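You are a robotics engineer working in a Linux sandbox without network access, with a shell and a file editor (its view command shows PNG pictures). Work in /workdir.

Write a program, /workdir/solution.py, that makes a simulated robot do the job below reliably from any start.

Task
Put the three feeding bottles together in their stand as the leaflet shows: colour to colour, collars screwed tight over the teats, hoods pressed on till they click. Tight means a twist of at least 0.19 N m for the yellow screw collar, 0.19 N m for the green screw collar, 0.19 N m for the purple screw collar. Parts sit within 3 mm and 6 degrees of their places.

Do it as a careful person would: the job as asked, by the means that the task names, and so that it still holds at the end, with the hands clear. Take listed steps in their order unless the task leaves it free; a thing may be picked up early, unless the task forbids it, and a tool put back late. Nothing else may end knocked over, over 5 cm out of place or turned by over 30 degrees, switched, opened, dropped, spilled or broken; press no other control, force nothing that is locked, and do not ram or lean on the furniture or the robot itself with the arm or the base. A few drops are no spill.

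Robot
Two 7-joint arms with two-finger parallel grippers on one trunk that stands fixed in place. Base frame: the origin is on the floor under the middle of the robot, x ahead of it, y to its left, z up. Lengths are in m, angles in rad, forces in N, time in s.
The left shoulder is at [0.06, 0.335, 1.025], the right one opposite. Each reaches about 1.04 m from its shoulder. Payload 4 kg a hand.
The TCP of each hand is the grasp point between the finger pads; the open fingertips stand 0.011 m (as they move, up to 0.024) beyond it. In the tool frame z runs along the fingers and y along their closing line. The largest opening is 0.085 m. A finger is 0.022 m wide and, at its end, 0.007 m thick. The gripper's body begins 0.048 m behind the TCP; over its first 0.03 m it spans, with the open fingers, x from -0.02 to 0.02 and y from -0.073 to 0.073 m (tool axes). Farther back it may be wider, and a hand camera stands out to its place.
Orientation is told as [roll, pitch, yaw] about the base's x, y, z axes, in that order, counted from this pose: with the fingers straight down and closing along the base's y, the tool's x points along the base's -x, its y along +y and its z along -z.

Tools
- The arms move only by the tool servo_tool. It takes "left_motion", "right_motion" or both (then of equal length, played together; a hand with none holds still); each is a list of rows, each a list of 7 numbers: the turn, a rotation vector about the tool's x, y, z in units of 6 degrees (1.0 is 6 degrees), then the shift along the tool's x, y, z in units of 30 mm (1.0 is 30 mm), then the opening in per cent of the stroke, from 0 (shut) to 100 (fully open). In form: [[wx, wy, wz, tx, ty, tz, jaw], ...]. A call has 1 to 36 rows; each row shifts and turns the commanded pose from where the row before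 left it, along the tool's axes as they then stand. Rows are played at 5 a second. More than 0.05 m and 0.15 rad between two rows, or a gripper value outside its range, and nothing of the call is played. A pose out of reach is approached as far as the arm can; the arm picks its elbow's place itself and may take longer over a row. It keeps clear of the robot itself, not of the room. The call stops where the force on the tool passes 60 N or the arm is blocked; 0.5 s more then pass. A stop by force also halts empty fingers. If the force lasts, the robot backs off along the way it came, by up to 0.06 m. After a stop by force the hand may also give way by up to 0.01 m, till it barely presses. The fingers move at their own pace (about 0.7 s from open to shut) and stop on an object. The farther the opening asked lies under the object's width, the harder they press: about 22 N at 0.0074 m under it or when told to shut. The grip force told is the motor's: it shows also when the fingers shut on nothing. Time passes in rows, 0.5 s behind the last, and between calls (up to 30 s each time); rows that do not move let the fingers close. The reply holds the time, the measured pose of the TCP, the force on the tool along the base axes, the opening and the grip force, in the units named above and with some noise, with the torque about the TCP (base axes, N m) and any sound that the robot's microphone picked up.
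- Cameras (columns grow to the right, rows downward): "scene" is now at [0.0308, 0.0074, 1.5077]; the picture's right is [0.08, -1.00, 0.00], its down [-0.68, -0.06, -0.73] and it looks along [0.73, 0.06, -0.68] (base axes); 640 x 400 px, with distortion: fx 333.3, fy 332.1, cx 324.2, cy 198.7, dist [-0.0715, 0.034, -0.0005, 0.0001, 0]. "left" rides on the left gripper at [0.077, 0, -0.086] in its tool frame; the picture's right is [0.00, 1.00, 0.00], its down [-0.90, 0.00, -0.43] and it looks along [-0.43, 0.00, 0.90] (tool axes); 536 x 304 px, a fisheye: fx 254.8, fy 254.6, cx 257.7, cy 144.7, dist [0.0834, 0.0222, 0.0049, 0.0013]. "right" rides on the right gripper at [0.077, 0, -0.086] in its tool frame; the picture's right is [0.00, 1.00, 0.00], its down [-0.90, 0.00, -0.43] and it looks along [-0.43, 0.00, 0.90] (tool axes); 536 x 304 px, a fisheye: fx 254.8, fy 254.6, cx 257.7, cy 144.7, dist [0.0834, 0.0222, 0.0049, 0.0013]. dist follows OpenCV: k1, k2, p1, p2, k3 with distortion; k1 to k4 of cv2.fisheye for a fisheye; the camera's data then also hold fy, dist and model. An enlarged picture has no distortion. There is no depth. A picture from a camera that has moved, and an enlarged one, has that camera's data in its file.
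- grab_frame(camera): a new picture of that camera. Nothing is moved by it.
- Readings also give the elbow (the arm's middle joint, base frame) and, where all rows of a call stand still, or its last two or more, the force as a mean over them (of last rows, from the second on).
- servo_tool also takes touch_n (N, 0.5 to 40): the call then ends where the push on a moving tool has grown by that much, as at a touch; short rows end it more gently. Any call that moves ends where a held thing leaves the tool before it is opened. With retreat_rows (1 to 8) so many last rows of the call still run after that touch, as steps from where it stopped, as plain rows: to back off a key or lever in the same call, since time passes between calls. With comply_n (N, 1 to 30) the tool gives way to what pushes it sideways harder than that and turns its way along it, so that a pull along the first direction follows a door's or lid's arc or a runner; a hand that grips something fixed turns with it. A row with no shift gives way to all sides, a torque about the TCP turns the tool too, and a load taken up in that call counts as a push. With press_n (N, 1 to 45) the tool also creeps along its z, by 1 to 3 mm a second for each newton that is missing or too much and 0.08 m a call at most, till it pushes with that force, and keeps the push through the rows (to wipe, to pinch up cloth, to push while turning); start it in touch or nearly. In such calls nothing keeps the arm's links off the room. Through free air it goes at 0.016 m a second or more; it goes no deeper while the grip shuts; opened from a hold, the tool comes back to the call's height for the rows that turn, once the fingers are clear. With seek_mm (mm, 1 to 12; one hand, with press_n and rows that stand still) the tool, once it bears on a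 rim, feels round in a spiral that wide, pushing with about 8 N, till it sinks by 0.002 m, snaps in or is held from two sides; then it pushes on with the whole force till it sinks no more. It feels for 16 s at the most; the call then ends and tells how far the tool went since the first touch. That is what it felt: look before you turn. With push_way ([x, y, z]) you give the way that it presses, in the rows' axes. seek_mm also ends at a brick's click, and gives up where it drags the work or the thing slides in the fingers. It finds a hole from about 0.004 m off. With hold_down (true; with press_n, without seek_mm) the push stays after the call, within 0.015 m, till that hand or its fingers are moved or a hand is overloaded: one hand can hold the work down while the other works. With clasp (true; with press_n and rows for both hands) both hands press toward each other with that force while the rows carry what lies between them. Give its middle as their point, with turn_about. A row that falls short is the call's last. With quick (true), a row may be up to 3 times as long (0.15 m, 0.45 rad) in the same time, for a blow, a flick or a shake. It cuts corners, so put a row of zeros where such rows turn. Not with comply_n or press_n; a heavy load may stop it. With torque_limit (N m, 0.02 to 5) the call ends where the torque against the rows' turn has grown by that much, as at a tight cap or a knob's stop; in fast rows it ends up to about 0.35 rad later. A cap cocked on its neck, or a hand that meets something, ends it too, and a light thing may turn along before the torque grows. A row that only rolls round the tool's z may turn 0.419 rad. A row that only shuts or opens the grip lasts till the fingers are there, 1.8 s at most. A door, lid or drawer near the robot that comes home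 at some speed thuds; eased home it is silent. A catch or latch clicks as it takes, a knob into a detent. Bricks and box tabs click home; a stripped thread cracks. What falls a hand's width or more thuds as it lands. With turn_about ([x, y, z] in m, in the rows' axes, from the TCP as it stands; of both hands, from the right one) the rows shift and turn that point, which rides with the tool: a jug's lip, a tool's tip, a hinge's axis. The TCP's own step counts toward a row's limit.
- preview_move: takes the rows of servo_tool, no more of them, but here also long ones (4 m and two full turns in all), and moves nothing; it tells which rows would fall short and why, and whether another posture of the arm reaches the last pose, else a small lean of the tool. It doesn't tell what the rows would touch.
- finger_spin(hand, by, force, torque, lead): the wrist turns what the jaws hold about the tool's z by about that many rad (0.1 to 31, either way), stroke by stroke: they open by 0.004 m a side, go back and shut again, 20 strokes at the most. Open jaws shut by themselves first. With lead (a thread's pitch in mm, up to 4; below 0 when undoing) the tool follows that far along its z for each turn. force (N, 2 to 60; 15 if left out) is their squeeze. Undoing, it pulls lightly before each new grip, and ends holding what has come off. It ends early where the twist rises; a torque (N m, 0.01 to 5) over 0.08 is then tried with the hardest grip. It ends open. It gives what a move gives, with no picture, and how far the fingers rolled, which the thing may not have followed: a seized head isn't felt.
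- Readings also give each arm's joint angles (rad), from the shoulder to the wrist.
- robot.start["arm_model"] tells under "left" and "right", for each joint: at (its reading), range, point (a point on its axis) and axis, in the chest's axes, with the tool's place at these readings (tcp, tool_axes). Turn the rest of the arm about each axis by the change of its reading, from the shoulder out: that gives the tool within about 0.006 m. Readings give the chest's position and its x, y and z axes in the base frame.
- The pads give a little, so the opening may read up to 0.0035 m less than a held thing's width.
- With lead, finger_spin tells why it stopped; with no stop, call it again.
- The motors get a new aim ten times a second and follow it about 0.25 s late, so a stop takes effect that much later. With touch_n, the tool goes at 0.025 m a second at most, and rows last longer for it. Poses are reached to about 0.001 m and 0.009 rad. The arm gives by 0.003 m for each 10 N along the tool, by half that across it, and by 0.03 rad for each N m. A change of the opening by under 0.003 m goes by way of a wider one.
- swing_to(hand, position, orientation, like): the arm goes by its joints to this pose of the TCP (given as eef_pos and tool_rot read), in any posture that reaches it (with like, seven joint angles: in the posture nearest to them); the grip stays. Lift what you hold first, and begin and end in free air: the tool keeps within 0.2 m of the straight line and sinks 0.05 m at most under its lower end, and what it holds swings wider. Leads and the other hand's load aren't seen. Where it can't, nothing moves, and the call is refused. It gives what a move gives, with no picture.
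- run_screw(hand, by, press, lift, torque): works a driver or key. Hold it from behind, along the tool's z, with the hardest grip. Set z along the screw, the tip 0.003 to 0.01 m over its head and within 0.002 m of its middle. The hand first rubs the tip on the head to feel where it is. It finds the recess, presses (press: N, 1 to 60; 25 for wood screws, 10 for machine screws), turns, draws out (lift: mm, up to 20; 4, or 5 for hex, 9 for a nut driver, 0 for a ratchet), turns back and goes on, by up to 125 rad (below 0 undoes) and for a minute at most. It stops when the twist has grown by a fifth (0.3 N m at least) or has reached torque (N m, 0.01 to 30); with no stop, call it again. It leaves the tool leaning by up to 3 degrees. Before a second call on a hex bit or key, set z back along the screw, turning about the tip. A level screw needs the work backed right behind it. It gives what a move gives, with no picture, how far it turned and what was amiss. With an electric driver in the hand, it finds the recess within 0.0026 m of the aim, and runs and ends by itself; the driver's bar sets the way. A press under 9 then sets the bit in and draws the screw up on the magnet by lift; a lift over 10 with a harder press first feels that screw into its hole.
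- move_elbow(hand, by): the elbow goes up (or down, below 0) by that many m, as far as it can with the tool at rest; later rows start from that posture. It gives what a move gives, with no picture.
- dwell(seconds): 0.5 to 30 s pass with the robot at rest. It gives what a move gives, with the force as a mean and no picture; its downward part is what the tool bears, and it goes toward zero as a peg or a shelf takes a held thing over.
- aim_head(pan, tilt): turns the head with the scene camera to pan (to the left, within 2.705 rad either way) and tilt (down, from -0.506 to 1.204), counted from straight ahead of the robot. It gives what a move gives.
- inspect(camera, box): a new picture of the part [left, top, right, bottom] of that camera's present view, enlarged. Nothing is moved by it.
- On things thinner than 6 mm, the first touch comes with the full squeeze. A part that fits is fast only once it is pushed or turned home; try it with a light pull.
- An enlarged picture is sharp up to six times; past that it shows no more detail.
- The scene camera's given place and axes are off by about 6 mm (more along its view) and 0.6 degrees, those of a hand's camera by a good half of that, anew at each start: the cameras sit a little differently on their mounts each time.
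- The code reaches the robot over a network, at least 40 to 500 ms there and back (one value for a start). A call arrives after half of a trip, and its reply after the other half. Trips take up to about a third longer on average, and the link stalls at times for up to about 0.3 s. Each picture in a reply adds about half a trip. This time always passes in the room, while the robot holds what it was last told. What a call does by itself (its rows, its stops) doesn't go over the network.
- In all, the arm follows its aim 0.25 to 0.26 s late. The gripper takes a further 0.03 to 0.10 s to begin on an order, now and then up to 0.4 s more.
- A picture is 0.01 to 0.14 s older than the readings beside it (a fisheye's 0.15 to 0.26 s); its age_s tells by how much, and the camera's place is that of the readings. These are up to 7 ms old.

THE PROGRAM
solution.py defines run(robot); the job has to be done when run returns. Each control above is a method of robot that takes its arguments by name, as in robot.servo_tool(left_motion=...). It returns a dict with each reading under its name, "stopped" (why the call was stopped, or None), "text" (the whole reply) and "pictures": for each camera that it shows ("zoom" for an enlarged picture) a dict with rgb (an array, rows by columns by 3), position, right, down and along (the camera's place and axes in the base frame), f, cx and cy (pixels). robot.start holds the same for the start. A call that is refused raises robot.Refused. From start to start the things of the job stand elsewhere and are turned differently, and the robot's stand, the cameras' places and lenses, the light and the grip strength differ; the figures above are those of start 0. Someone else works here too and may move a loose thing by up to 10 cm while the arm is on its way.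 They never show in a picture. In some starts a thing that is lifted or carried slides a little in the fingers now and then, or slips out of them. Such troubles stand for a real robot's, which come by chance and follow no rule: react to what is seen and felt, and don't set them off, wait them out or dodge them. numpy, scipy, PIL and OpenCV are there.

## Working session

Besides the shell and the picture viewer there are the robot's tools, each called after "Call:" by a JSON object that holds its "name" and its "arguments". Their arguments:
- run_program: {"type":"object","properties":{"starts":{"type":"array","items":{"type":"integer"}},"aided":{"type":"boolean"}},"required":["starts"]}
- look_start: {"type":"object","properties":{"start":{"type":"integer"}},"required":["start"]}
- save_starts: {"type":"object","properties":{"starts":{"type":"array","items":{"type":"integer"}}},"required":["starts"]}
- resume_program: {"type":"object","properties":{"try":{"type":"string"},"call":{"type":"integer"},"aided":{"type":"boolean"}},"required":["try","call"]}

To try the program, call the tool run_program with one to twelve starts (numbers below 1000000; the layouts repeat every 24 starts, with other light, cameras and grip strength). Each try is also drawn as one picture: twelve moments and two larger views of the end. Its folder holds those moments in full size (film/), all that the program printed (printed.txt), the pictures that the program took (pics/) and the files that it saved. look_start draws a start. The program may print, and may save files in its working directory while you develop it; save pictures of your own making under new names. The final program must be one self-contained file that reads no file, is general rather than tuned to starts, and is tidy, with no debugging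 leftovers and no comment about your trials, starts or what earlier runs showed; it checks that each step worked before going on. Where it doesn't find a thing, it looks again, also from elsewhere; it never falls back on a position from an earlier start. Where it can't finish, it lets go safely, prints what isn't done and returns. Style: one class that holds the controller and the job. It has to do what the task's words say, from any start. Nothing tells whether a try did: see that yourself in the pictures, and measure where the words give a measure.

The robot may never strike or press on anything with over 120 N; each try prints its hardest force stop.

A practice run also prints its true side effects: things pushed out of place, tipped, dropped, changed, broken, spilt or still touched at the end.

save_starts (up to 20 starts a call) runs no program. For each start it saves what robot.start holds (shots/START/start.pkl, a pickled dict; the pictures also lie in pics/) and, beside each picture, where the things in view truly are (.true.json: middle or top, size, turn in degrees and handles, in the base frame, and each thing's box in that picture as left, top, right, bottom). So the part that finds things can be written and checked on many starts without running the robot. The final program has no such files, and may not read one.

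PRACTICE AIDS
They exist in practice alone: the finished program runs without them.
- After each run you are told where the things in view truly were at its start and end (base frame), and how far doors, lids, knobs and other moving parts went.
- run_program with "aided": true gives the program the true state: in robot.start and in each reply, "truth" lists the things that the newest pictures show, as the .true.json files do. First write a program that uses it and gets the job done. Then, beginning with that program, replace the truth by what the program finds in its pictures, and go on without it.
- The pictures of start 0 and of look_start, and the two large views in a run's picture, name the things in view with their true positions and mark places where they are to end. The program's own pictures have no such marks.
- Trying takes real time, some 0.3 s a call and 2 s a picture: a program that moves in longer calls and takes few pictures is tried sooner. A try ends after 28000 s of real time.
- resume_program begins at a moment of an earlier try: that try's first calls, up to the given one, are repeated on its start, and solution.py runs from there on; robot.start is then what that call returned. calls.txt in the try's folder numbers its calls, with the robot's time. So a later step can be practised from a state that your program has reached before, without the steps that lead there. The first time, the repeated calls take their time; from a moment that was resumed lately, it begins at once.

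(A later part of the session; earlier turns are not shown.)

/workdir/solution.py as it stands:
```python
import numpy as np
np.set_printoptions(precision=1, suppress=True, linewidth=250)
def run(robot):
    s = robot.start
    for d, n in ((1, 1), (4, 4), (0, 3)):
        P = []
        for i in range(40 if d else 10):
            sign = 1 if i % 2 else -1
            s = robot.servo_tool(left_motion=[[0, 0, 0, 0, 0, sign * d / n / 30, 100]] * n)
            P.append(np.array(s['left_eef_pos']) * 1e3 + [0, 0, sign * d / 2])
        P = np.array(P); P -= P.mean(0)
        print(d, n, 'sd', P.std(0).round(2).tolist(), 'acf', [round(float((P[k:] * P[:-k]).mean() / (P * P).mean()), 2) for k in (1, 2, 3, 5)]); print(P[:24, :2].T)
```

```bash
cd /workdir && ls -la . src dev old && cat build.sh && cat src/a_head.py
```

```text
.:
total 64
drwxr-xr-x 11 agent agent 4096 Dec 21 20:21 .
drwxr-xr-x 22 root  root  4096 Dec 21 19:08 ..
drwxr-xr-x  2 agent agent 4096 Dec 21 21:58 __pycache__
-rwxr-xr-x  1 agent agent  200 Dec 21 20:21 build.sh
drwxr-xr-x  2 agent agent 4096 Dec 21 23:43 dev
-rw-r--r--  1 agent agent 1894 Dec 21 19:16 layouts.py
-rw-r--r--  1 agent agent  851 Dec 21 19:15 mont.py
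drwxr-xr-x  3 agent agent 4096 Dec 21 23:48 old
drwxr-xr-x  2 agent agent 4096 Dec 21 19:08 pics
drwxr-xr-x 39 agent agent 4096 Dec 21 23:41 runs
drwxr-xr-x 26 agent agent 4096 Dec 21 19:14 shots
-rw-r--r--  1 agent agent  492 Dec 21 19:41 showlog.py
-rw-r--r--  1 agent agent  630 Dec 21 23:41 solution.py
drwxr-xr-x  2 agent agent 4096 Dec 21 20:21 src
drwxr-xr-x  3 agent agent 4096 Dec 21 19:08 start0
drwxr-xr-x  2 agent agent 4096 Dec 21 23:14 view

dev:
total 180
drwxr-xr-x  2 agent agent 4096 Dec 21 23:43 .
drwxr-xr-x 11 agent agent 4096 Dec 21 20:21 ..
-rw-r--r--  1 agent agent  686 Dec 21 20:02 L.py
-rw-r--r--  1 agent agent 4627 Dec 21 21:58 aided.py
-rw-r--r--  1 agent agent 1144 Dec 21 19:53 c1.py
-rw-r--r--  1 agent agent 1512 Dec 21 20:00 c2.py
-rw-r--r--  1 agent agent 2396 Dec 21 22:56 col.py
-rw-r--r--  1 agent agent 3479 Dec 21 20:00 collect.py
-rw-r--r--  1 agent agent 1364 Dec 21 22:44 data.py
-rw-r--r--  1 agent agent  596 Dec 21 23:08 mk_mounts.py
-rw-r--r--  1 agent agent 5853 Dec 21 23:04 mounts0.pkl
-rw-r--r--  1 agent agent 5853 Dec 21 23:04 mounts1.pkl
-rw-r--r--  1 agent agent 4576 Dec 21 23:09 mounts_0.pkl
-rw-r--r--  1 agent agent 4578 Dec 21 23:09 mounts_1.pkl
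-rw-r--r--  1 agent agent 3359 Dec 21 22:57 p0.py
-rw-r--r--  1 agent agent 3278 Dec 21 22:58 p1.py
-rw-r--r--  1 agent agent 1174 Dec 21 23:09 p2.py
-rw-r--r--  1 agent agent 5326 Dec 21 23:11 p3.py
-rw-r--r--  1 agent agent 2817 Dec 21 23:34 p4.py
-rw-r--r--  1 agent agent  853 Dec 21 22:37 pics.py
-rw-r--r--  1 agent agent 1814 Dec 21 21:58 plan1.py
-rw-r--r--  1 agent agent 1854 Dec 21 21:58 plan2.py
-rw-r--r--  1 agent agent  604 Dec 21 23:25 prof.py
-rw-r--r--  1 agent agent  577 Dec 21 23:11 q1.py
-rw-r--r--  1 agent agent 1868 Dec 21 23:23 q2.py
-rw-r--r--  1 agent agent 1881 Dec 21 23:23 q3.py
-rw-r--r--  1 agent agent 1391 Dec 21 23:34 q4.py
-rw-r--r--  1 agent agent 1110 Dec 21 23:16 q5.py
-rw-r--r--  1 agent agent 1157 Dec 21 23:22 q6.py
-rw-r--r--  1 agent agent  628 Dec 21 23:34 q7.py
-rw-r--r--  1 agent agent 2712 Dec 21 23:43 q8.py
-rw-r--r--  1 agent agent  654 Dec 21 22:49 show.py
-rw-r--r--  1 agent agent  831 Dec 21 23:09 side.py
-rw-r--r--  1 agent agent 2736 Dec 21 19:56 spy.py
-rw-r--r--  1 agent agent  273 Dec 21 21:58 sub.py
-rw-r--r--  1 agent agent 2819 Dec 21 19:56 t1.py
-rw-r--r--  1 agent agent 1797 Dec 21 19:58 t2.py
-rw-r--r--  1 agent agent 1179 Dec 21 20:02 t3.py
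-rw-r--r--  1 agent agent  598 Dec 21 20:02 t4.py

old:
total 64
drwxr-xr-x  3 agent agent 4096 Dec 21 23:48 .
drwxr-xr-x 11 agent agent 4096 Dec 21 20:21 ..
-rw-r--r--  1 agent agent 3873 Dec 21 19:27 devbase.py
-rw-r--r--  1 agent agent 1407 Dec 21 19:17 exp1.py
-rw-r--r--  1 agent agent 1283 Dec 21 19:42 exp10.py
-rw-r--r--  1 agent agent  989 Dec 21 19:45 exp11.py
-rw-r--r--  1 agent agent 1611 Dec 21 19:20 exp2.py
-rw-r--r--  1 agent agent 2252 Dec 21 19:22 exp3.py
-rw-r--r--  1 agent agent  815 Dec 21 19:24 exp4.py
-rw-r--r--  1 agent agent 1957 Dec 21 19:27 exp5.py
-rw-r--r--  1 agent agent  405 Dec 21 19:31 exp6.py
-rw-r--r--  1 agent agent 1360 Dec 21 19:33 exp7.py
-rw-r--r--  1 agent agent  624 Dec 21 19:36 exp8.py
-rw-r--r--  1 agent agent 1351 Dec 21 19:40 exp9.py
-rw-r--r--  1 agent agent  674 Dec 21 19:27 fetch.py
drwxr-xr-x  2 agent agent 4096 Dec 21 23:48 src_aided

src:
total 80
drwxr-xr-x  2 agent agent  4096 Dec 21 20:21 .
drwxr-xr-x 11 agent agent  4096 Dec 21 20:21 ..
-rw-r--r--  1 agent agent 14822 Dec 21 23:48 a_head.py
-rw-r--r--  1 agent agent 15907 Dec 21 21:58 c_move.py
-rw-r--r--  1 agent agent 21251 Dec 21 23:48 d_see.py
-rw-r--r--  1 agent agent 14648 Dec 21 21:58 e_job.py
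#!/bin/bash
cd /workdir
case $1 in
aided) cat src/a_head.py src/c_move.py src/d_see.py src/e_job.py dev/spy.py dev/aided.py > solution.py;;
esac
python3 -m py_compile solution.py && wc -l solution.py
"""Puts three feeding bottles together in their stand, guided by the two hand cameras.

A hand's pose is [x, y, z, heading, lean]: the fingers close along a level line, the camera is on the
side that the heading points to, and the lean tips the fingers from straight down toward that side.
"""
from itertools import product
from types import SimpleNamespace

import cv2
import numpy as np
from scipy.ndimage import map_coordinates
from scipy.optimize import least_squares
from scipy.spatial import ConvexHull
from scipy.spatial.transform import Rotation

DEG = np.pi / 180
UP = np.array([0.0, 0.0, 1.0])
HANDS = ("left", "right")
SIDE = {"left": 1, "right": -1}
OTHER = {"left": "right", "right": "left"}
COLOURS = ("yellow", "green", "purple")
KINDS = ("bottle", "teat", "collar", "hood")
HUES = {"yellow": 80 * DEG, "green": 155 * DEG, "purple": 306 * DEG, None: 73 * DEG}

SHOULDER = np.array([0.06, 0.335, 1.025])
UPPER_ARM, FOREARM, WRIST_TO_TCP = 0.4208, 0.3143, 0.3095
STROKE = 0.085
CAMERA = np.array([0.077, 0.0, -0.086])
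CAMERA_AXES = Rotation.from_euler("zy", [90, -25.5], degrees=True).as_matrix()
TOOL_AT_ZERO = np.diag([-1.0, 1.0, -1.0])

COUNTER_GUESS = 0.9
RING_SPACING, RING_HEIGHT, HOLE_FLOOR, TRAY_FLOOR, TRAY_RIM = 0.088, 0.0305, 0.008, 0.004, 0.012
TRAVEL_HEIGHT, PARK_HEIGHT = 0.22, 0.32
LEANS = np.arange(0, 49, 6) * DEG
THREAD_PITCH, COLLAR_HOME = 0.003, 0.0955
TWIST_AIM, TWIST_ENOUGH = 0.27, 0.215

# bulk: (radius, top) of cylinders that enclose the part; width and opening: of the fingers when shut on it and
# when approaching; pads: the heights between which they hold it; seat: its foot over the bottle's when set on;
# entry: how far over its seat the fit gets close; patch: (radius, height) of a circle that has the part's colour.
PARTS = {
    "bottle": SimpleNamespace(bulk=[(0.028, 0.092), (0.022, 0.108)], width=0.056, opening=0.074,
                              pads=(0.054, 0.082), seat=0.0, entry=0.0225, patch=(0.028, 0.070)),
    "teat": SimpleNamespace(bulk=[(0.021, 0.007), (0.016, 0.028), (0.007, 0.044)], width=0.032, opening=0.050,
                            pads=(0.0085, 0.019), seat=0.104, entry=0.004, patch=(0.009, 0.014)),
    "collar": SimpleNamespace(bulk=[(0.028, 0.021)], width=0.056, opening=0.068,
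                              pads=(0.002, 0.013), seat=0.0995, entry=0.012, patch=(0.021, 0.019)),
    "hood": SimpleNamespace(bulk=[(0.028, 0.036), (0.018, 0.046)], width=0.056, opening=0.070,
                            pads=(0.005, 0.019), seat=0.109, entry=0.008, patch=(0.014, 0.024)),
}

# Half sections of the round things: radius and height in mm, and how that corner shows in a picture.
SMOOTH, CREASE, CLEAR = range(3)
SECTIONS = {
    "ring": [(36.3, 0, CLEAR), (30.55, 0, CLEAR)],
    "bottle": [(0, 0, SMOOTH), (28, 0, SMOOTH), (28.3, 63.8, CREASE), (28.3, 76.8, CREASE), (26.5, 84.5, SMOOTH),
               (20.5, 93, SMOOTH), (21.8, 98, CREASE), (21.5, 106, CLEAR), (20.5, 108, SMOOTH), (18.5, 108, CLEAR),
               (18.5, 91, SMOOTH), (24, 80, SMOOTH), (0, 80, SMOOTH)],
    "teat": [(0, 0, SMOOTH), (17, 0, SMOOTH), (17, 4, SMOOTH), (20.7, 4, SMOOTH), (20.9, 6.4, CREASE),
             (16.5, 7, SMOOTH), (16.3, 10, CREASE), (16.2, 18.2, SMOOTH), (14.1, 23.7, SMOOTH), (8, 30, SMOOTH),
             (5.7, 34, SMOOTH), (5.7, 38, SMOOTH), (6.4, 41.2, SMOOTH), (4, 44.2, CREASE), (0, 44.2, SMOOTH)],
    "collar": [(22, 0, SMOOTH), (27.9, 0, SMOOTH), (27.6, 14, CREASE), (25, 14, SMOOTH), (24.9, 19.3, CREASE),
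               (23.5, 21, CREASE), (17, 21, CREASE), (17, 16, SMOOTH), (22, 16, SMOOTH)],
    "hood": [(0, 0, SMOOTH), (28.2, 0, CLEAR), (28.1, 17.5, SMOOTH), (25.1, 33.2, SMOOTH), (22, 37.5, SMOOTH),
             (18, 41, SMOOTH), (13, 43.5, SMOOTH), (8, 45, SMOOTH), (0, 46, SMOOTH)],
}

# The rounds of a match: how much the edges are blurred, how many guesses are kept and how many each one begets.
MATCH_ROUNDS = ((0.0012, 24, 20), (0.0008, 24, 20), (0.0006, 12, 20), (0.0004, 6, 30), (0.0002, 2, 60),
                (0.0001, 1, 100), (0.00005, 1, 100))
FAIR_MATCH, GOOD_MATCH = 0.24, 0.36


def axes(heading, lean):
    """The tool's axes as columns; the angles may be arrays."""
    heading, lean = np.broadcast_arrays(heading, lean)
    ch, sh, cl, sl = np.cos(heading), np.sin(heading), np.cos(lean), np.sin(lean)
    rows = [[cl * ch, sh, sl * ch], [cl * sh, -ch, sl * sh], [sl, 0 * sl, -cl]]
    return np.moveaxis(np.array(rows), (0, 1), (-2, -1))


def level(heading):
    return np.stack([np.cos(heading), np.sin(heading), 0 * heading], -1)


def tallness(kind):
    return max(height for _, height, _ in SECTIONS[kind]) / 1000


def middle(part):
    return part.foot + part.axis * tallness(part.kind) / 2


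def tilt(part):
    return np.arccos(np.clip(part.axis[2], -1, 1))


def apart(a, b):
    """The level distance between two points."""
    return np.linalg.norm((a - b)[..., :2], axis=-1)


def unit(vectors):
    return vectors / np.maximum(np.linalg.norm(vectors, axis=-1, keepdims=True), 1e-12)


def dot(a, b):
    return np.sum(a * b, -1)


def lifted(pose, by):
    return pose + np.array([0, 0, by, 0, 0])


def at_height(pose, z):
    pose = np.array(pose, float)
    pose[..., 2] = z
    return pose


def excess(value, limit, unit):
    """A cost that grows once the value is over its limit."""
    return (np.maximum(value - limit, 0) / unit) ** 2


def fingertip(opening):
    """How far the fingertips stand beyond the TCP."""
    return np.interp(opening, [0, 0.032, 0.056, 0.072, STROKE], [0.024, 0.0232, 0.020, 0.016, 0.011])


def hand_boxes(opening):
    """Boxes (low corner, high corner) in the tool frame that enclose the hand."""
    gap, tip = opening / 2, fingertip(opening)
    link = 0.060 + 0.15 * opening
    finger = [((-0.011, gap, tip - 0.006), (0.011, gap + 0.007, tip)),
              ((-0.011, gap, tip - 0.040), (0.011, gap + 0.0135, tip - 0.006)),
              ((-0.015, gap, tip - 0.055), (0.015, gap + 0.031, tip - 0.040)),
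              ((-0.019, 0.020, -0.085), (0.019, max(link, gap + 0.031), tip - 0.055))]
    mirrored = [((a[0], -b[1], a[2]), (b[0], -a[1], b[2])) for a, b in finger]
    rest = [((-0.019, -0.020, -0.100), (0.019, 0.020, -0.046)),
            ((-0.035, -0.035, -0.200), (0.035, 0.035, -0.097)),
            ((-0.054, -0.016, -0.116), (-0.030, 0.016, -0.079)),
            ((0.035, -0.006, -0.120), (0.068, 0.006, -0.100)),
            ((0.066, -0.012, -0.110), (0.094, 0.012, -0.079)),
            ((0.035, -0.045, -0.162), (0.080, 0.045, -0.135)),
            ((-0.042, -0.042, -0.350), (0.042, 0.042, -0.200))]
    return np.array(finger + mirrored + rest)


def hand_points(opening):
    """Points on the edges of the hand's boxes, in the tool frame."""
    points = []
    for low, high in hand_boxes(opening):
        spacing = 0.015 if high[2] > -0.09 else 0.03
        ticks = [np.linspace(a, b, int((b - a) / spacing) + 2) for a, b in zip(low, high)]
        grid = np.array(list(product(*ticks)))
        points.append(grid[(np.isclose(grid, low) | np.isclose(grid, high)).sum(1) >= 2])
    return np.concatenate(points)


def placed(points, poses):
    """Tool-frame points in the base frame, for each pose."""
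    return poses[..., None, :3] + points @ np.swapaxes(axes(poses[..., 3], poses[..., 4]), -1, -2)


def grasp_poses(foot, pads, width, heading, lean):
    """Poses that hold an upright round part with the pads' lowest corner at pads[0] above its foot."""
    heading, lean = np.broadcast_arrays(heading, lean)
    half, slope = (pads[1] - pads[0]) / 2, np.tan(np.maximum(lean, 1e-3))
    ahead = np.minimum(half / slope, 0.022 / np.cos(lean) - half * slope)
    corner = foot + pads[0] * UP - level(heading) * ((ahead - half * slope) / 2)[..., None]
    tcp = corner - axes(heading, lean) @ np.array([-0.011, 0, fingertip(width)])
    return np.concatenate([tcp, heading[..., None], lean[..., None]], -1)


def bearing(hand, point):
    return np.arctan2(point[1] - SIDE[hand] * SHOULDER[1], point[0] - SHOULDER[0])


def posture(hand, poses, flipped=False):
    """Joint angles with the elbow up (the wrist bent the other way if flipped), and the wrist from the shoulder."""
    mirror = np.array([1, SIDE[hand], 1])
    tool = axes(poses[..., 3], poses[..., 4])
    x, z = tool[..., 0] * mirror, tool[..., 2] * mirror
    wrist = poses[..., :3] * mirror - WRIST_TO_TCP * z - SHOULDER
    span, turn = np.linalg.norm(wrist, axis=-1), np.arctan2(wrist[..., 1], wrist[..., 0])
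    elbow = np.arccos(np.clip((span ** 2 - UPPER_ARM ** 2 - FOREARM ** 2) / (2 * UPPER_ARM * FOREARM), -1, 1))
    rise = np.arcsin(wrist[..., 2] / span) + np.arctan2(FOREARM * np.sin(elbow), UPPER_ARM + FOREARM * np.cos(elbow))
    forearm = level(turn) * np.cos(rise - elbow)[..., None] + UP * np.sin(rise - elbow)[..., None]
    across = level(turn + np.pi / 2)
    under = np.cross(across, forearm)
    sign = -1 if flipped else 1
    twist = np.arctan2(sign * dot(z, across), sign * dot(z, under))
    hinge = across * np.cos(twist)[..., None] - under * np.sin(twist)[..., None]
    roll = np.arctan2(-dot(x, hinge), -dot(x, np.cross(hinge, z)))
    bend = sign * np.arccos(np.clip(dot(z, forearm), -1, 1))
    return np.stack([-turn, np.pi / 2 - rise, 0 * turn, elbow, twist, bend, roll], -1), wrist


def strain(hand, poses, flipped=False):
    """How awkward the poses are for the arm: 0 where they are easy, infinite where they are out of reach."""
    joints, wrist = posture(hand, poses, flipped)
    span, out = np.linalg.norm(wrist, axis=-1), np.hypot(wrist[..., 0], wrist[..., 1])
    twist, bend, roll = np.moveaxis(np.abs(joints[..., 4:]), -1, 0)
    cost = (excess(span, 0.69, 0.02) + excess(-out, -0.37, 0.1 if flipped else 0.035) + excess(-bend, -0.6, 0.2) + excess(bend, 1.85, 0.1)
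            + excess(twist, 1.2, 0.5) + excess(roll, 1.6, 0.5))
    able = (span < 0.725) & (span > 0.27) & (bend > 0.25) & (bend < 1.98) & (twist < 2.3) & (roll < 2.5)
    return np.where(able, cost, np.inf)


def raised(hand, poses, z):
    """The poses at that height, leaning as much more as the arm needs to reach them."""
    poses = np.repeat(np.array(poses, float)[None], 13, 0)
    more = np.arange(13).reshape(-1, *[1] * (poses.ndim - 2))
    poses[..., 2] = z
    poses[..., 4] += 3 * DEG * more
    best = np.argmin(np.minimum(strain(hand, poses), 1e3) + 0.5 * more, 0)
    return np.take_along_axis(poses, best[None, ..., None], 0)[0]


def fisheye(seen, lens):
    """The pixels at which points, given in the camera's axes, appear in its whole view."""
    out = np.maximum(np.hypot(seen[..., 0], seen[..., 1]), 1e-9)
    angle = np.arctan2(out, seen[..., 2])
    radius = angle * np.polyval([*lens["dist"][::-1], 1], angle ** 2)
    return seen[..., :2] * (radius / out)[..., None] * [lens["f"], lens["fy"]] + [lens["cx"], lens["cy"]]


def chroma(rgb, colour):
    """How strongly white-balanced pixels have this colour's hue, and how far they are off it."""
    red, green, blue = np.moveaxis(np.log(rgb + 0.04), -1, 0)
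    a, b, hue = red - green, (red + green) / 2 - blue, HUES[colour]
    return a * np.cos(hue) + b * np.sin(hue), b * np.cos(hue) - a * np.sin(hue)


def tint(rgb, colour):
    """How much the pixels look like this colour; the teats, which have none, are a pale yellow."""
    strength, off = chroma(rgb, colour)
    like = strength - 1.5 * np.abs(off)
    return np.nan_to_num(like if colour else np.minimum(like, 0.75 - 1.5 * like)).astype(np.float32)


def look_up(image, pixels, outside=0.0):
    """The image's values at these pixels (column, row)."""
    flat = pixels.reshape(-1, pixels.shape[-2], 2).astype(np.float32)
    values = cv2.remap(image, flat, None, cv2.INTER_LINEAR, borderValue=(outside,) * 3)
    return values.reshape(*pixels.shape[:-1], *image.shape[2:])


def edge_field(rgb):
    """The picture's sharp edges, all about equally strong, as the cosine and sine of twice their normal's angle."""
    mix = np.array([[1 / 3, 1 / 3, 1 / 3], [1, -1, 0], [0.6, 0.6, -1.2]], np.float32)
    down, right = np.gradient(cv2.GaussianBlur(np.sqrt(rgb + 0.02) @ mix.T, (0, 0), 1.0), axis=(0, 1))
    slope = np.sqrt(np.sum(right ** 2 + down ** 2, -1)) + 1e-6
    ridge = np.maximum(slope - cv2.GaussianBlur(slope, (0, 0), 2.5), 0)
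    weight = ridge / (cv2.dilate(ridge, np.ones((5, 5))) + 0.003) / slope ** 2
    return np.stack([np.sum(right ** 2 - down ** 2, -1), 2 * dot(right, down)], -1) * weight[..., None]


def outline(kind, foot, axis, eye):
    """Points on the edges that an eye sees of a round thing, and the directions of these edges."""
    corners, shows = np.array(SECTIONS[kind])[:, :2] / 1000, np.array(SECTIONS[kind])[:, 2]
    eye_up = (eye - foot) @ axis
    toward = unit(eye - foot - eye_up * axis + 1e-9 * level(0.3))
    eye_out = (eye - foot) @ toward
    sides = np.roll(corners, -1, 0) - corners
    normals = unit(sides[:, ::-1] * [1, -1])
    edges = []
    for k, (radius, height) in enumerate(corners):
        angles = np.linspace(0, 2 * np.pi, int(radius / 0.0003), endpoint=False)
        before, after = normals[[k - 1, k]] @ [eye_out * np.cos(angles) - radius, eye_up - height + 0 * angles] > 0
        convex = normals[k - 1] @ sides[k] < 0
        angles = angles[[(before != after) & convex, before | after, angles >= 0][int(shows[k])]]
        edges += [(radius * out + height * UP, np.cross(UP, out), shows[k] == CLEAR) for out in level(angles)]
        grazing = normals[k] @ [radius, height - eye_up] / max(normals[k, 0] * eye_out, 1e-9)
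        if abs(grazing) < 1 and normals[k, 0] > 0:
            count = int(np.linalg.norm(sides[k]) / 0.002) + 1
            for out, part in product(level(np.arccos(grazing) * np.array([1, -1])), (np.arange(count) + 0.5) / count):
                side = sides[k, 0] * out + sides[k, 1] * UP
                edges.append((radius * out + height * UP + part * side, unit(side), False))
    points, directions, clear = map(np.array, zip(*edges))
    solid = cv2.fillPoly(np.zeros((480, 160), np.uint8), [np.round(corners * 4000).astype(np.int32)], 1)
    rays = points[:, None] + unit([eye_out, 0, eye_up] - points)[:, None] * np.arange(0.001, 0.1, 0.001)[:, None]
    inside = map_coordinates(cv2.erode(solid, np.ones((5, 5))), [rays[..., 2] * 4000, apart(rays, 0) * 4000], order=0)
    seen = clear | ~inside.any(1)
    frame = np.array([toward, np.cross(axis, toward), axis])
    return foot + points[seen] @ frame, directions[seen] @ frame


def freedom(shifts, turns=()):
    """The ways in which a thing may be out of place, each by its likely size: rows of shift and rotation vector."""
    return np.array([[*shift, 0, 0, 0] for shift in shifts] + [[0, 0, 0, *turn] for turn in turns])


def stand_rings(x, y, z, heading):
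    return np.array([x, y, z]) + np.outer([-1, 0, 1], RING_SPACING * level(heading))
```

```bash
cd /workdir && cat src/c_move.py
```

```text
class BottleJob:
    """The controller of both arms, and the job."""

    def __init__(self, robot):
        self.robot = robot
        self.state = robot.start
        self.jaw = {hand: STROKE for hand in HANDS}
        self.mount = {hand: np.zeros(6) for hand in HANDS}
        self.parked = set()
        self.table = 0.9
        self.rings = {}
        self.parts = []
        self.vacated = []
        self.fitted = {}
        self.tight = set()
        self.held = None

    # ------------------------------------------------------------------ motion

    def frame(self, hand):
        turn = Rotation.from_euler("xyz", self.state[hand + "_tool_rot"]).as_matrix()
        return np.array(self.state[hand + "_eef_pos"]), turn @ TOOL_AT_ZERO

    def pose(self, hand):
        tcp, tool = self.frame(hand)
        heading = np.arctan2(tool[0, 1], -tool[1, 1])
        if abs(heading) > 2.4 and heading * SIDE[hand] * self.state[hand + "_joint angles"][6] > 0:
            heading -= 2 * np.pi * np.sign(heading)
        return np.array([*tcp, heading, np.arctan2(tool[2, 0], -tool[2, 2])])

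    def rows(self, hand, poses, rest):
        """The servo rows that lead from the measured pose through these poses and then stand still."""
        tcp, tool = self.frame(hand)
        rows = []
        for pose in poses:
            turned = axes(*pose[3:])
            turn = Rotation.from_matrix(tool.T @ turned).as_rotvec()
            rows.append([*turn / (6 * DEG), *tool.T @ (pose[:3] - tcp) / 0.03])
            tcp, tool = pose[:3], turned
        return [[*map(float, row), 100 * self.jaw[hand] / STROKE] for row in rows + [[0] * 6] * rest]

    def play(self, hand, poses, rest=0, **options):
        """Takes the hand through closely spaced poses; tells whether it got there unhindered."""
        self.parked.discard(hand)
        size = 36 - rest
        for i in range(0, max(len(poses), 1), size):
            rows = self.rows(hand, poses[i:i + size], rest if i + size >= len(poses) else 0)
            self.state = self.robot.servo_tool(**{hand + "_motion": rows}, **options)
            if self.state["stopped"] or "out of reach" in self.state["text"]:
                return False
        return True

    def move(self, hand, *goals, step=0.044, turn=0.13, rest=0, **options):
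        poses = [self.pose(hand)]
        for goal in goals:
            change = goal - poses[-1]
            count = int(max(np.linalg.norm(change[:3]) / step, np.hypot(*change[3:]) / turn)) + 1
            poses.extend(np.linspace(poses[-1], goal, count + 1)[1:])
        return self.play(hand, poses[1:], rest, **options)

    def go(self, hand, *goals, **options):
        """A move through free air, which has to arrive."""
        self.move(hand, *goals, **options)
        if self.state["stopped"]:
            raise RuntimeError(f"the {hand} hand was stopped on its way: {self.state['stopped']}")
        miss = self.pose(hand) - goals[-1]
        if np.linalg.norm(miss[:3]) > 0.012 or np.abs(miss[3:]).max() > 0.05:
            raise RuntimeError(f"the {hand} hand did not get where it was sent")

    def set_jaw(self, hand, opening):
        self.jaw[hand] = opening
        self.play(hand, [], rest=1)
        return self.state[hand + "_opening"]

    def swing(self, hand, pose, flipped=False):
        """Brings the arm by its joints into the elbow-up posture for this pose."""
        turn = Rotation.from_matrix(axes(*pose[3:]) @ TOOL_AT_ZERO).as_euler("xyz")
        self.parked.discard(hand)
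        try:
            self.state = self.robot.swing_to(hand=hand, position=pose[:3].tolist(), orientation=turn.tolist(),
                                             like=posture(hand, pose, flipped)[0].tolist())
        except self.robot.Refused:
            self.go(hand, pose)

    def hub(self, hand):
        return np.array([0.48, SIDE[hand] * 0.33, self.table + PARK_HEIGHT - 0.02, 0, 5 * DEG])

    def level_hub(self, hand):
        return np.array([0.62, SIDE[hand] * 0.25, self.table + PARK_HEIGHT - 0.03, -SIDE[hand] * 12 * DEG, 76 * DEG])

    def climb(self, hand, pose, height=TRAVEL_HEIGHT):
        """Poses straight above the given one, up to that height over the table."""
        top = self.table + height
        return [raised(hand, pose, z) for z in (pose[2] + 0.05, pose[2] + 0.10) if z < top - 0.02] + (
            [raised(hand, pose, top)] if pose[2] < top - 0.005 else [])

    def park(self, hand):
        if hand in self.parked:
            return
        aside = np.array([0.34, SIDE[hand] * 0.63, self.table + PARK_HEIGHT, SIDE[hand] * 30 * DEG, 0])
        self.straighten(hand)
        self.go(hand, *self.climb(hand, self.pose(hand)), self.hub(hand), aside)
        self.parked.add(hand)

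    def straighten(self, hand):
        """Brings the arm back to its usual posture if the shoulder or the wrist has wound itself up."""
        joints = self.state[hand + "_joint angles"]
        if abs(joints[2]) > 1.2 or abs(joints[4]) > 2.4 or joints[5] < 0:
            self.go(hand, *self.climb(hand, self.pose(hand)), self.hub(hand))
            self.swing(hand, self.hub(hand))

    def travel(self, hand, goal, height=TRAVEL_HEIGHT, **options):
        """Takes the hand to the goal over the top of everything, with the other hand out of the way."""
        self.park(OTHER[hand])
        self.straighten(hand)
        way = [self.hub(hand)] if hand in self.parked else self.climb(hand, self.pose(hand), height)
        self.go(hand, *way, *self.climb(hand, goal, height)[::-1], goal, **options)

    def home_in(self, hand, goal, point, drops):
        """Comes down on the goal in steps, each correcting where the given tool-frame point stands."""
        aim = goal[:3] + axes(*goal[3:]) @ point
        for drop in drops:
            tcp, tool = self.frame(hand)
            miss = aim + drop * UP - (tcp + tool @ point)
            if drop == drops[-1] and np.linalg.norm(miss[:2]) < 0.0003 and abs(miss[2]) < 0.001:
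                break
            if not self.shift(hand, miss, rest=1, touch_n=4):
                return False
        return True

    def shift(self, hand, by, step=0.01, rest=0, **options):
        """Moves the hand in a straight line, without turning it."""
        count = int(np.linalg.norm(by) / step) + 1
        jaw = 100 * self.jaw[hand] / STROKE
        row = [0, 0, 0, *map(float, self.frame(hand)[1].T @ by / count / 0.03), jaw]
        self.state = self.robot.servo_tool(**{hand + "_motion": [row] * count + [[0] * 6 + [jaw]] * rest}, **options)
        return not self.state["stopped"] and "out of reach" not in self.state["text"]

    # ---------------------------------------------------------------- planning

    def obstacles(self, but=()):
        """The stand and the parts as upright cylinders: x, y, radius, top."""
        ends = self.rings[COLOURS[0]], self.rings[COLOURS[-1]]
        found = [[*centre[:2], 0.045, centre[2]] for centre in np.linspace(*ends, 7)]
        for part in self.parts:
            if not any(part is other for other in but):
                found += [[*part.foot[:2], radius, part.foot[2] + top] for radius, top in PARTS[part.kind].bulk]
        return np.array(found)

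    def clearance(self, points, obstacles):
        """The least distance from each set of points to the obstacles."""
        least = np.full(points.shape[:-2], 1.0)
        low, high = points.reshape(-1, 3).min(0), points.reshape(-1, 3).max(0)
        for x, y, radius, top in obstacles:
            if (low[:2] - 0.08 < [x, y]).all() and (high[:2] + 0.08 > [x, y]).all():
                out = np.hypot(points[..., 0] - x, points[..., 1] - y) - radius
                over = points[..., 2] - top
                gap = np.hypot(np.maximum(out, 0), np.maximum(over, 0)) + np.minimum(np.maximum(out, over), 0)
                least = np.minimum(least, gap.min(-1))
        return least

    def overhang(self, points):
        """A cost for reaching out beyond the places of the job's things, where unknown things may stand."""
        places = [part.foot[:2] for part in self.parts] + [place[:2] for place in self.vacated]
        places += [(ring + 0.07 * way)[:2] for ring in self.rings.values() for way in level(np.arange(8) * np.pi / 4)]
        hull = ConvexHull(places + [(0, -0.9), (0, 0.9), (0.38, -0.7), (0.38, 0.7)]).equations
        beyond = (points[..., :2] @ hull[:, :2].T + hull[:, 2]).max(-1)
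        allowed = np.interp(points[..., 2] - self.table, [0.16, 0.18, 0.28, 0.30], [0.025, 0.05, 0.05, 0.13])
        return excess(beyond - allowed, 0, 0.02).max(-1)

    def crowding(self, poses, opening, but=()):
        """A cost for how near the hand comes to things in these poses; infinite where it would touch them."""
        points = placed(hand_points(opening), poses)
        gap = self.clearance(points, self.obstacles(but))
        return np.where(gap > 0.002, excess(-gap, -0.016, 0.005) + self.overhang(points), np.inf)

    def stack(self, colour):
        return [part for (_, place), part in self.fitted.items() if place == colour]

    def grasps(self, hand, kind, foot, straight, but, rims=()):
        """For each lean, the best pose to hold such a part standing at this foot, and its cost.

        The hand has to be able to rise from there by the given distance without leaning further.
        """
        shape = PARTS[kind]
        headings = bearing(hand, foot) + np.arange(-130, 131, 10) * DEG
        poses = grasp_poses(foot, shape.pads, shape.width, headings, LEANS[:, None])
        above = [raised(hand, poses, z) for z in (poses[..., 2] + 0.05, poses[..., 2] + 0.10, self.table + TRAVEL_HEIGHT)]
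        cost = np.max([strain(hand, way) for way in (poses, lifted(poses, straight), *above)], 0)
        cost += 0.1 * (headings - bearing(hand, foot)) ** 2
        for direction, distance, weight in rims:
            askew = headings - direction
            reach = (shape.opening / 2 + 0.007) * np.abs(np.sin(askew)) + 0.013 * np.abs(np.cos(askew))
            cost += weight * np.clip((reach - distance + 0.006) / 0.008, 0, 1.5)
        cost += ((above[-1][..., 4] - poses[..., 4]) / (15 * DEG)) ** 2
        able = np.isfinite(cost)
        if able.any():
            cost[able] += np.max([self.crowding(way[able], shape.opening, but) for way in (poses, *above[:2])], 0)
        best = cost.argmin(1)
        return poses[np.arange(len(LEANS)), best], cost.min(1)

    def plan_carry(self, part, goal, below, hands=HANDS):
        """The hand and the two poses, of equal lean, that take a part to the goal most easily."""
        plans = []
        for hand in hands:
            picks, pick_cost = self.grasps(hand, part.kind, part.foot, 0.02, [part], part.rims)
            puts, put_cost = self.grasps(hand, part.kind, goal, 0.05, [part, *below])
            between = np.linspace(*raised(hand, [picks, puts], self.table + TRAVEL_HEIGHT), 5)
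            cost = pick_cost + put_cost + 0.5 * strain(hand, between).max(0) + (LEANS / (25 * DEG)) ** 2
            best = cost.argmin()
            plans.append(SimpleNamespace(hand=hand, pick=picks[best], put=puts[best], cost=cost[best]))
        return min(plans, key=lambda plan: plan.cost)

    def plan_view(self, hand, target, height, slants, tilts, like):
        """A pose at that height, near the given one, from which the camera sees the target.

        The line of sight is to slant from the vertical by an angle within slants, and to pass the tool's z
        on the fingers' side by an angle within tilts.
        """
        headings = bearing(hand, target) + np.arange(-120, 121, 10) * DEG
        grid = np.array(list(product(headings, np.arange(0, 51, 5) * DEG, np.linspace(*tilts, 5) * DEG)))
        slant = grid[:, 1] - grid[:, 2]
        wanted = (np.abs(slant) >= slants[0] * DEG - 1e-6) & (np.abs(slant) <= slants[1] * DEG + 1e-6)
        (heading, lean, _), slant = grid[wanted].T, slant[wanted]
        offset = axes(heading, lean) @ CAMERA
        drop = self.table + height + offset[:, 2] - target[2]
        camera = target + UP * drop[:, None] - level(heading) * (drop * np.tan(slant))[:, None]
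        poses = np.column_stack([camera - offset, heading, lean])
        cost = strain(hand, poses) + 0.5 * np.sum((poses[:, 3:] - like[3:]) ** 2, 1)
        cost += self.overhang(placed(hand_points(STROKE)[::3], poses))
        others = self.obstacles([part for part in self.parts if np.linalg.norm((part.foot - target)[:2]) < 0.02])
        sight = target + np.linspace(0.1, 0.6, 11)[:, None] * (camera - target)[:, None]
        cost += excess(-self.clearance(sight, others[others[:, 3] > target[2] + 0.02].reshape(-1, 4)), -0.04, 0.01)
        return poses[cost.argmin()], cost.min()

    def plan_twist(self, colour):
        """Which hand holds the bottle from the side, and between which poses the other one turns the collar."""
        bottle, collar = self.fitted["bottle", colour], self.fitted["collar", colour]
        stack, shape, plans = self.stack(colour), PARTS["collar"], []
        for hand in HANDS:
            headings = bearing(hand, collar.foot) + np.arange(-130, 131, 5) * DEG
            leans = np.array([0, 5, 10, 15, 20, 27, 34]) * DEG
            turns = grasp_poses(collar.foot, (0.0, 0.013), shape.width, headings, leans[:, None])
            cost = np.maximum(strain(hand, turns), strain(hand, lifted(turns, 0.01)))
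            able = np.isfinite(cost)
            if not able.any():
                continue
            cost[able] += self.crowding(turns[able], shape.opening, stack)
            outline = hand_points(shape.opening)
            outline[outline[:, 0] > 0.06, 2] += 0.015
            points = placed(outline, turns[able])
            for hold in self.holds(OTHER[hand], bottle, stack):
                total = cost.copy()
                gap = self.gap_to_hand(points, hold.pose)
                total[able] += np.where(gap > 0.006, excess(-gap, -0.016, 0.005), np.inf)
                for steps in (20, 18, 16, 14, 12, 10, 8, 6):
                    worst = np.lib.stride_tricks.sliding_window_view(total, steps + 1, axis=1).max(-1)
                    worst += (leans[:, None] / (15 * DEG)) ** 2
                    i, k = np.unravel_index(worst.argmin(), worst.shape)
                    plans.append(SimpleNamespace(hand=hand, hold=hold, headings=(headings[k + steps], headings[k]),
                                                 lean=leans[i], cost=worst[i, k] + hold.cost + 60 / steps))
        return min(plans, key=lambda plan: plan.cost, default=SimpleNamespace(cost=np.inf))

    def holds(self, hand, bottle, stack):
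        """The best few ways for this hand to hold the bottle from the side."""
        heading, lean = np.array(list(product(np.arange(-90, 91, 6) * DEG, np.array([68, 73, 78]) * DEG))).T
        along = axes(heading, lean)[:, :, 2]
        poses = np.column_stack([bottle.foot + 0.062 * UP - 0.008 * along, heading, lean])
        backs = poses - np.column_stack([0.07 * along, 0 * along[:, :2]])
        crowding = np.maximum(self.crowding(poses, PARTS["collar"].opening, stack),
                              self.crowding(backs, PARTS["collar"].opening, stack))
        cost = crowding + 0.3 * np.maximum(strain(hand, poses, True), strain(hand, lifted(backs, 0.1), True))
        cost += excess(SIDE[hand] * heading, 0.2, 0.2) + heading ** 2
        return [SimpleNamespace(pose=poses[i], back=backs[i], cost=cost[i])
                for i in np.argsort(cost)[:12] if np.isfinite(cost[i])]

    def gap_to_hand(self, points, pose):
        """The least distance from each set of points to the hand that holds a bottle, its fingers left out."""
        local = (points - pose[:3]) @ axes(*pose[3:])
        boxes = hand_boxes(PARTS["bottle"].width)[8:]
        return np.min([np.linalg.norm(np.maximum(np.maximum(low - local, local - high), 0), axis=-1).min(-1)
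                       for low, high in boxes], 0)
```

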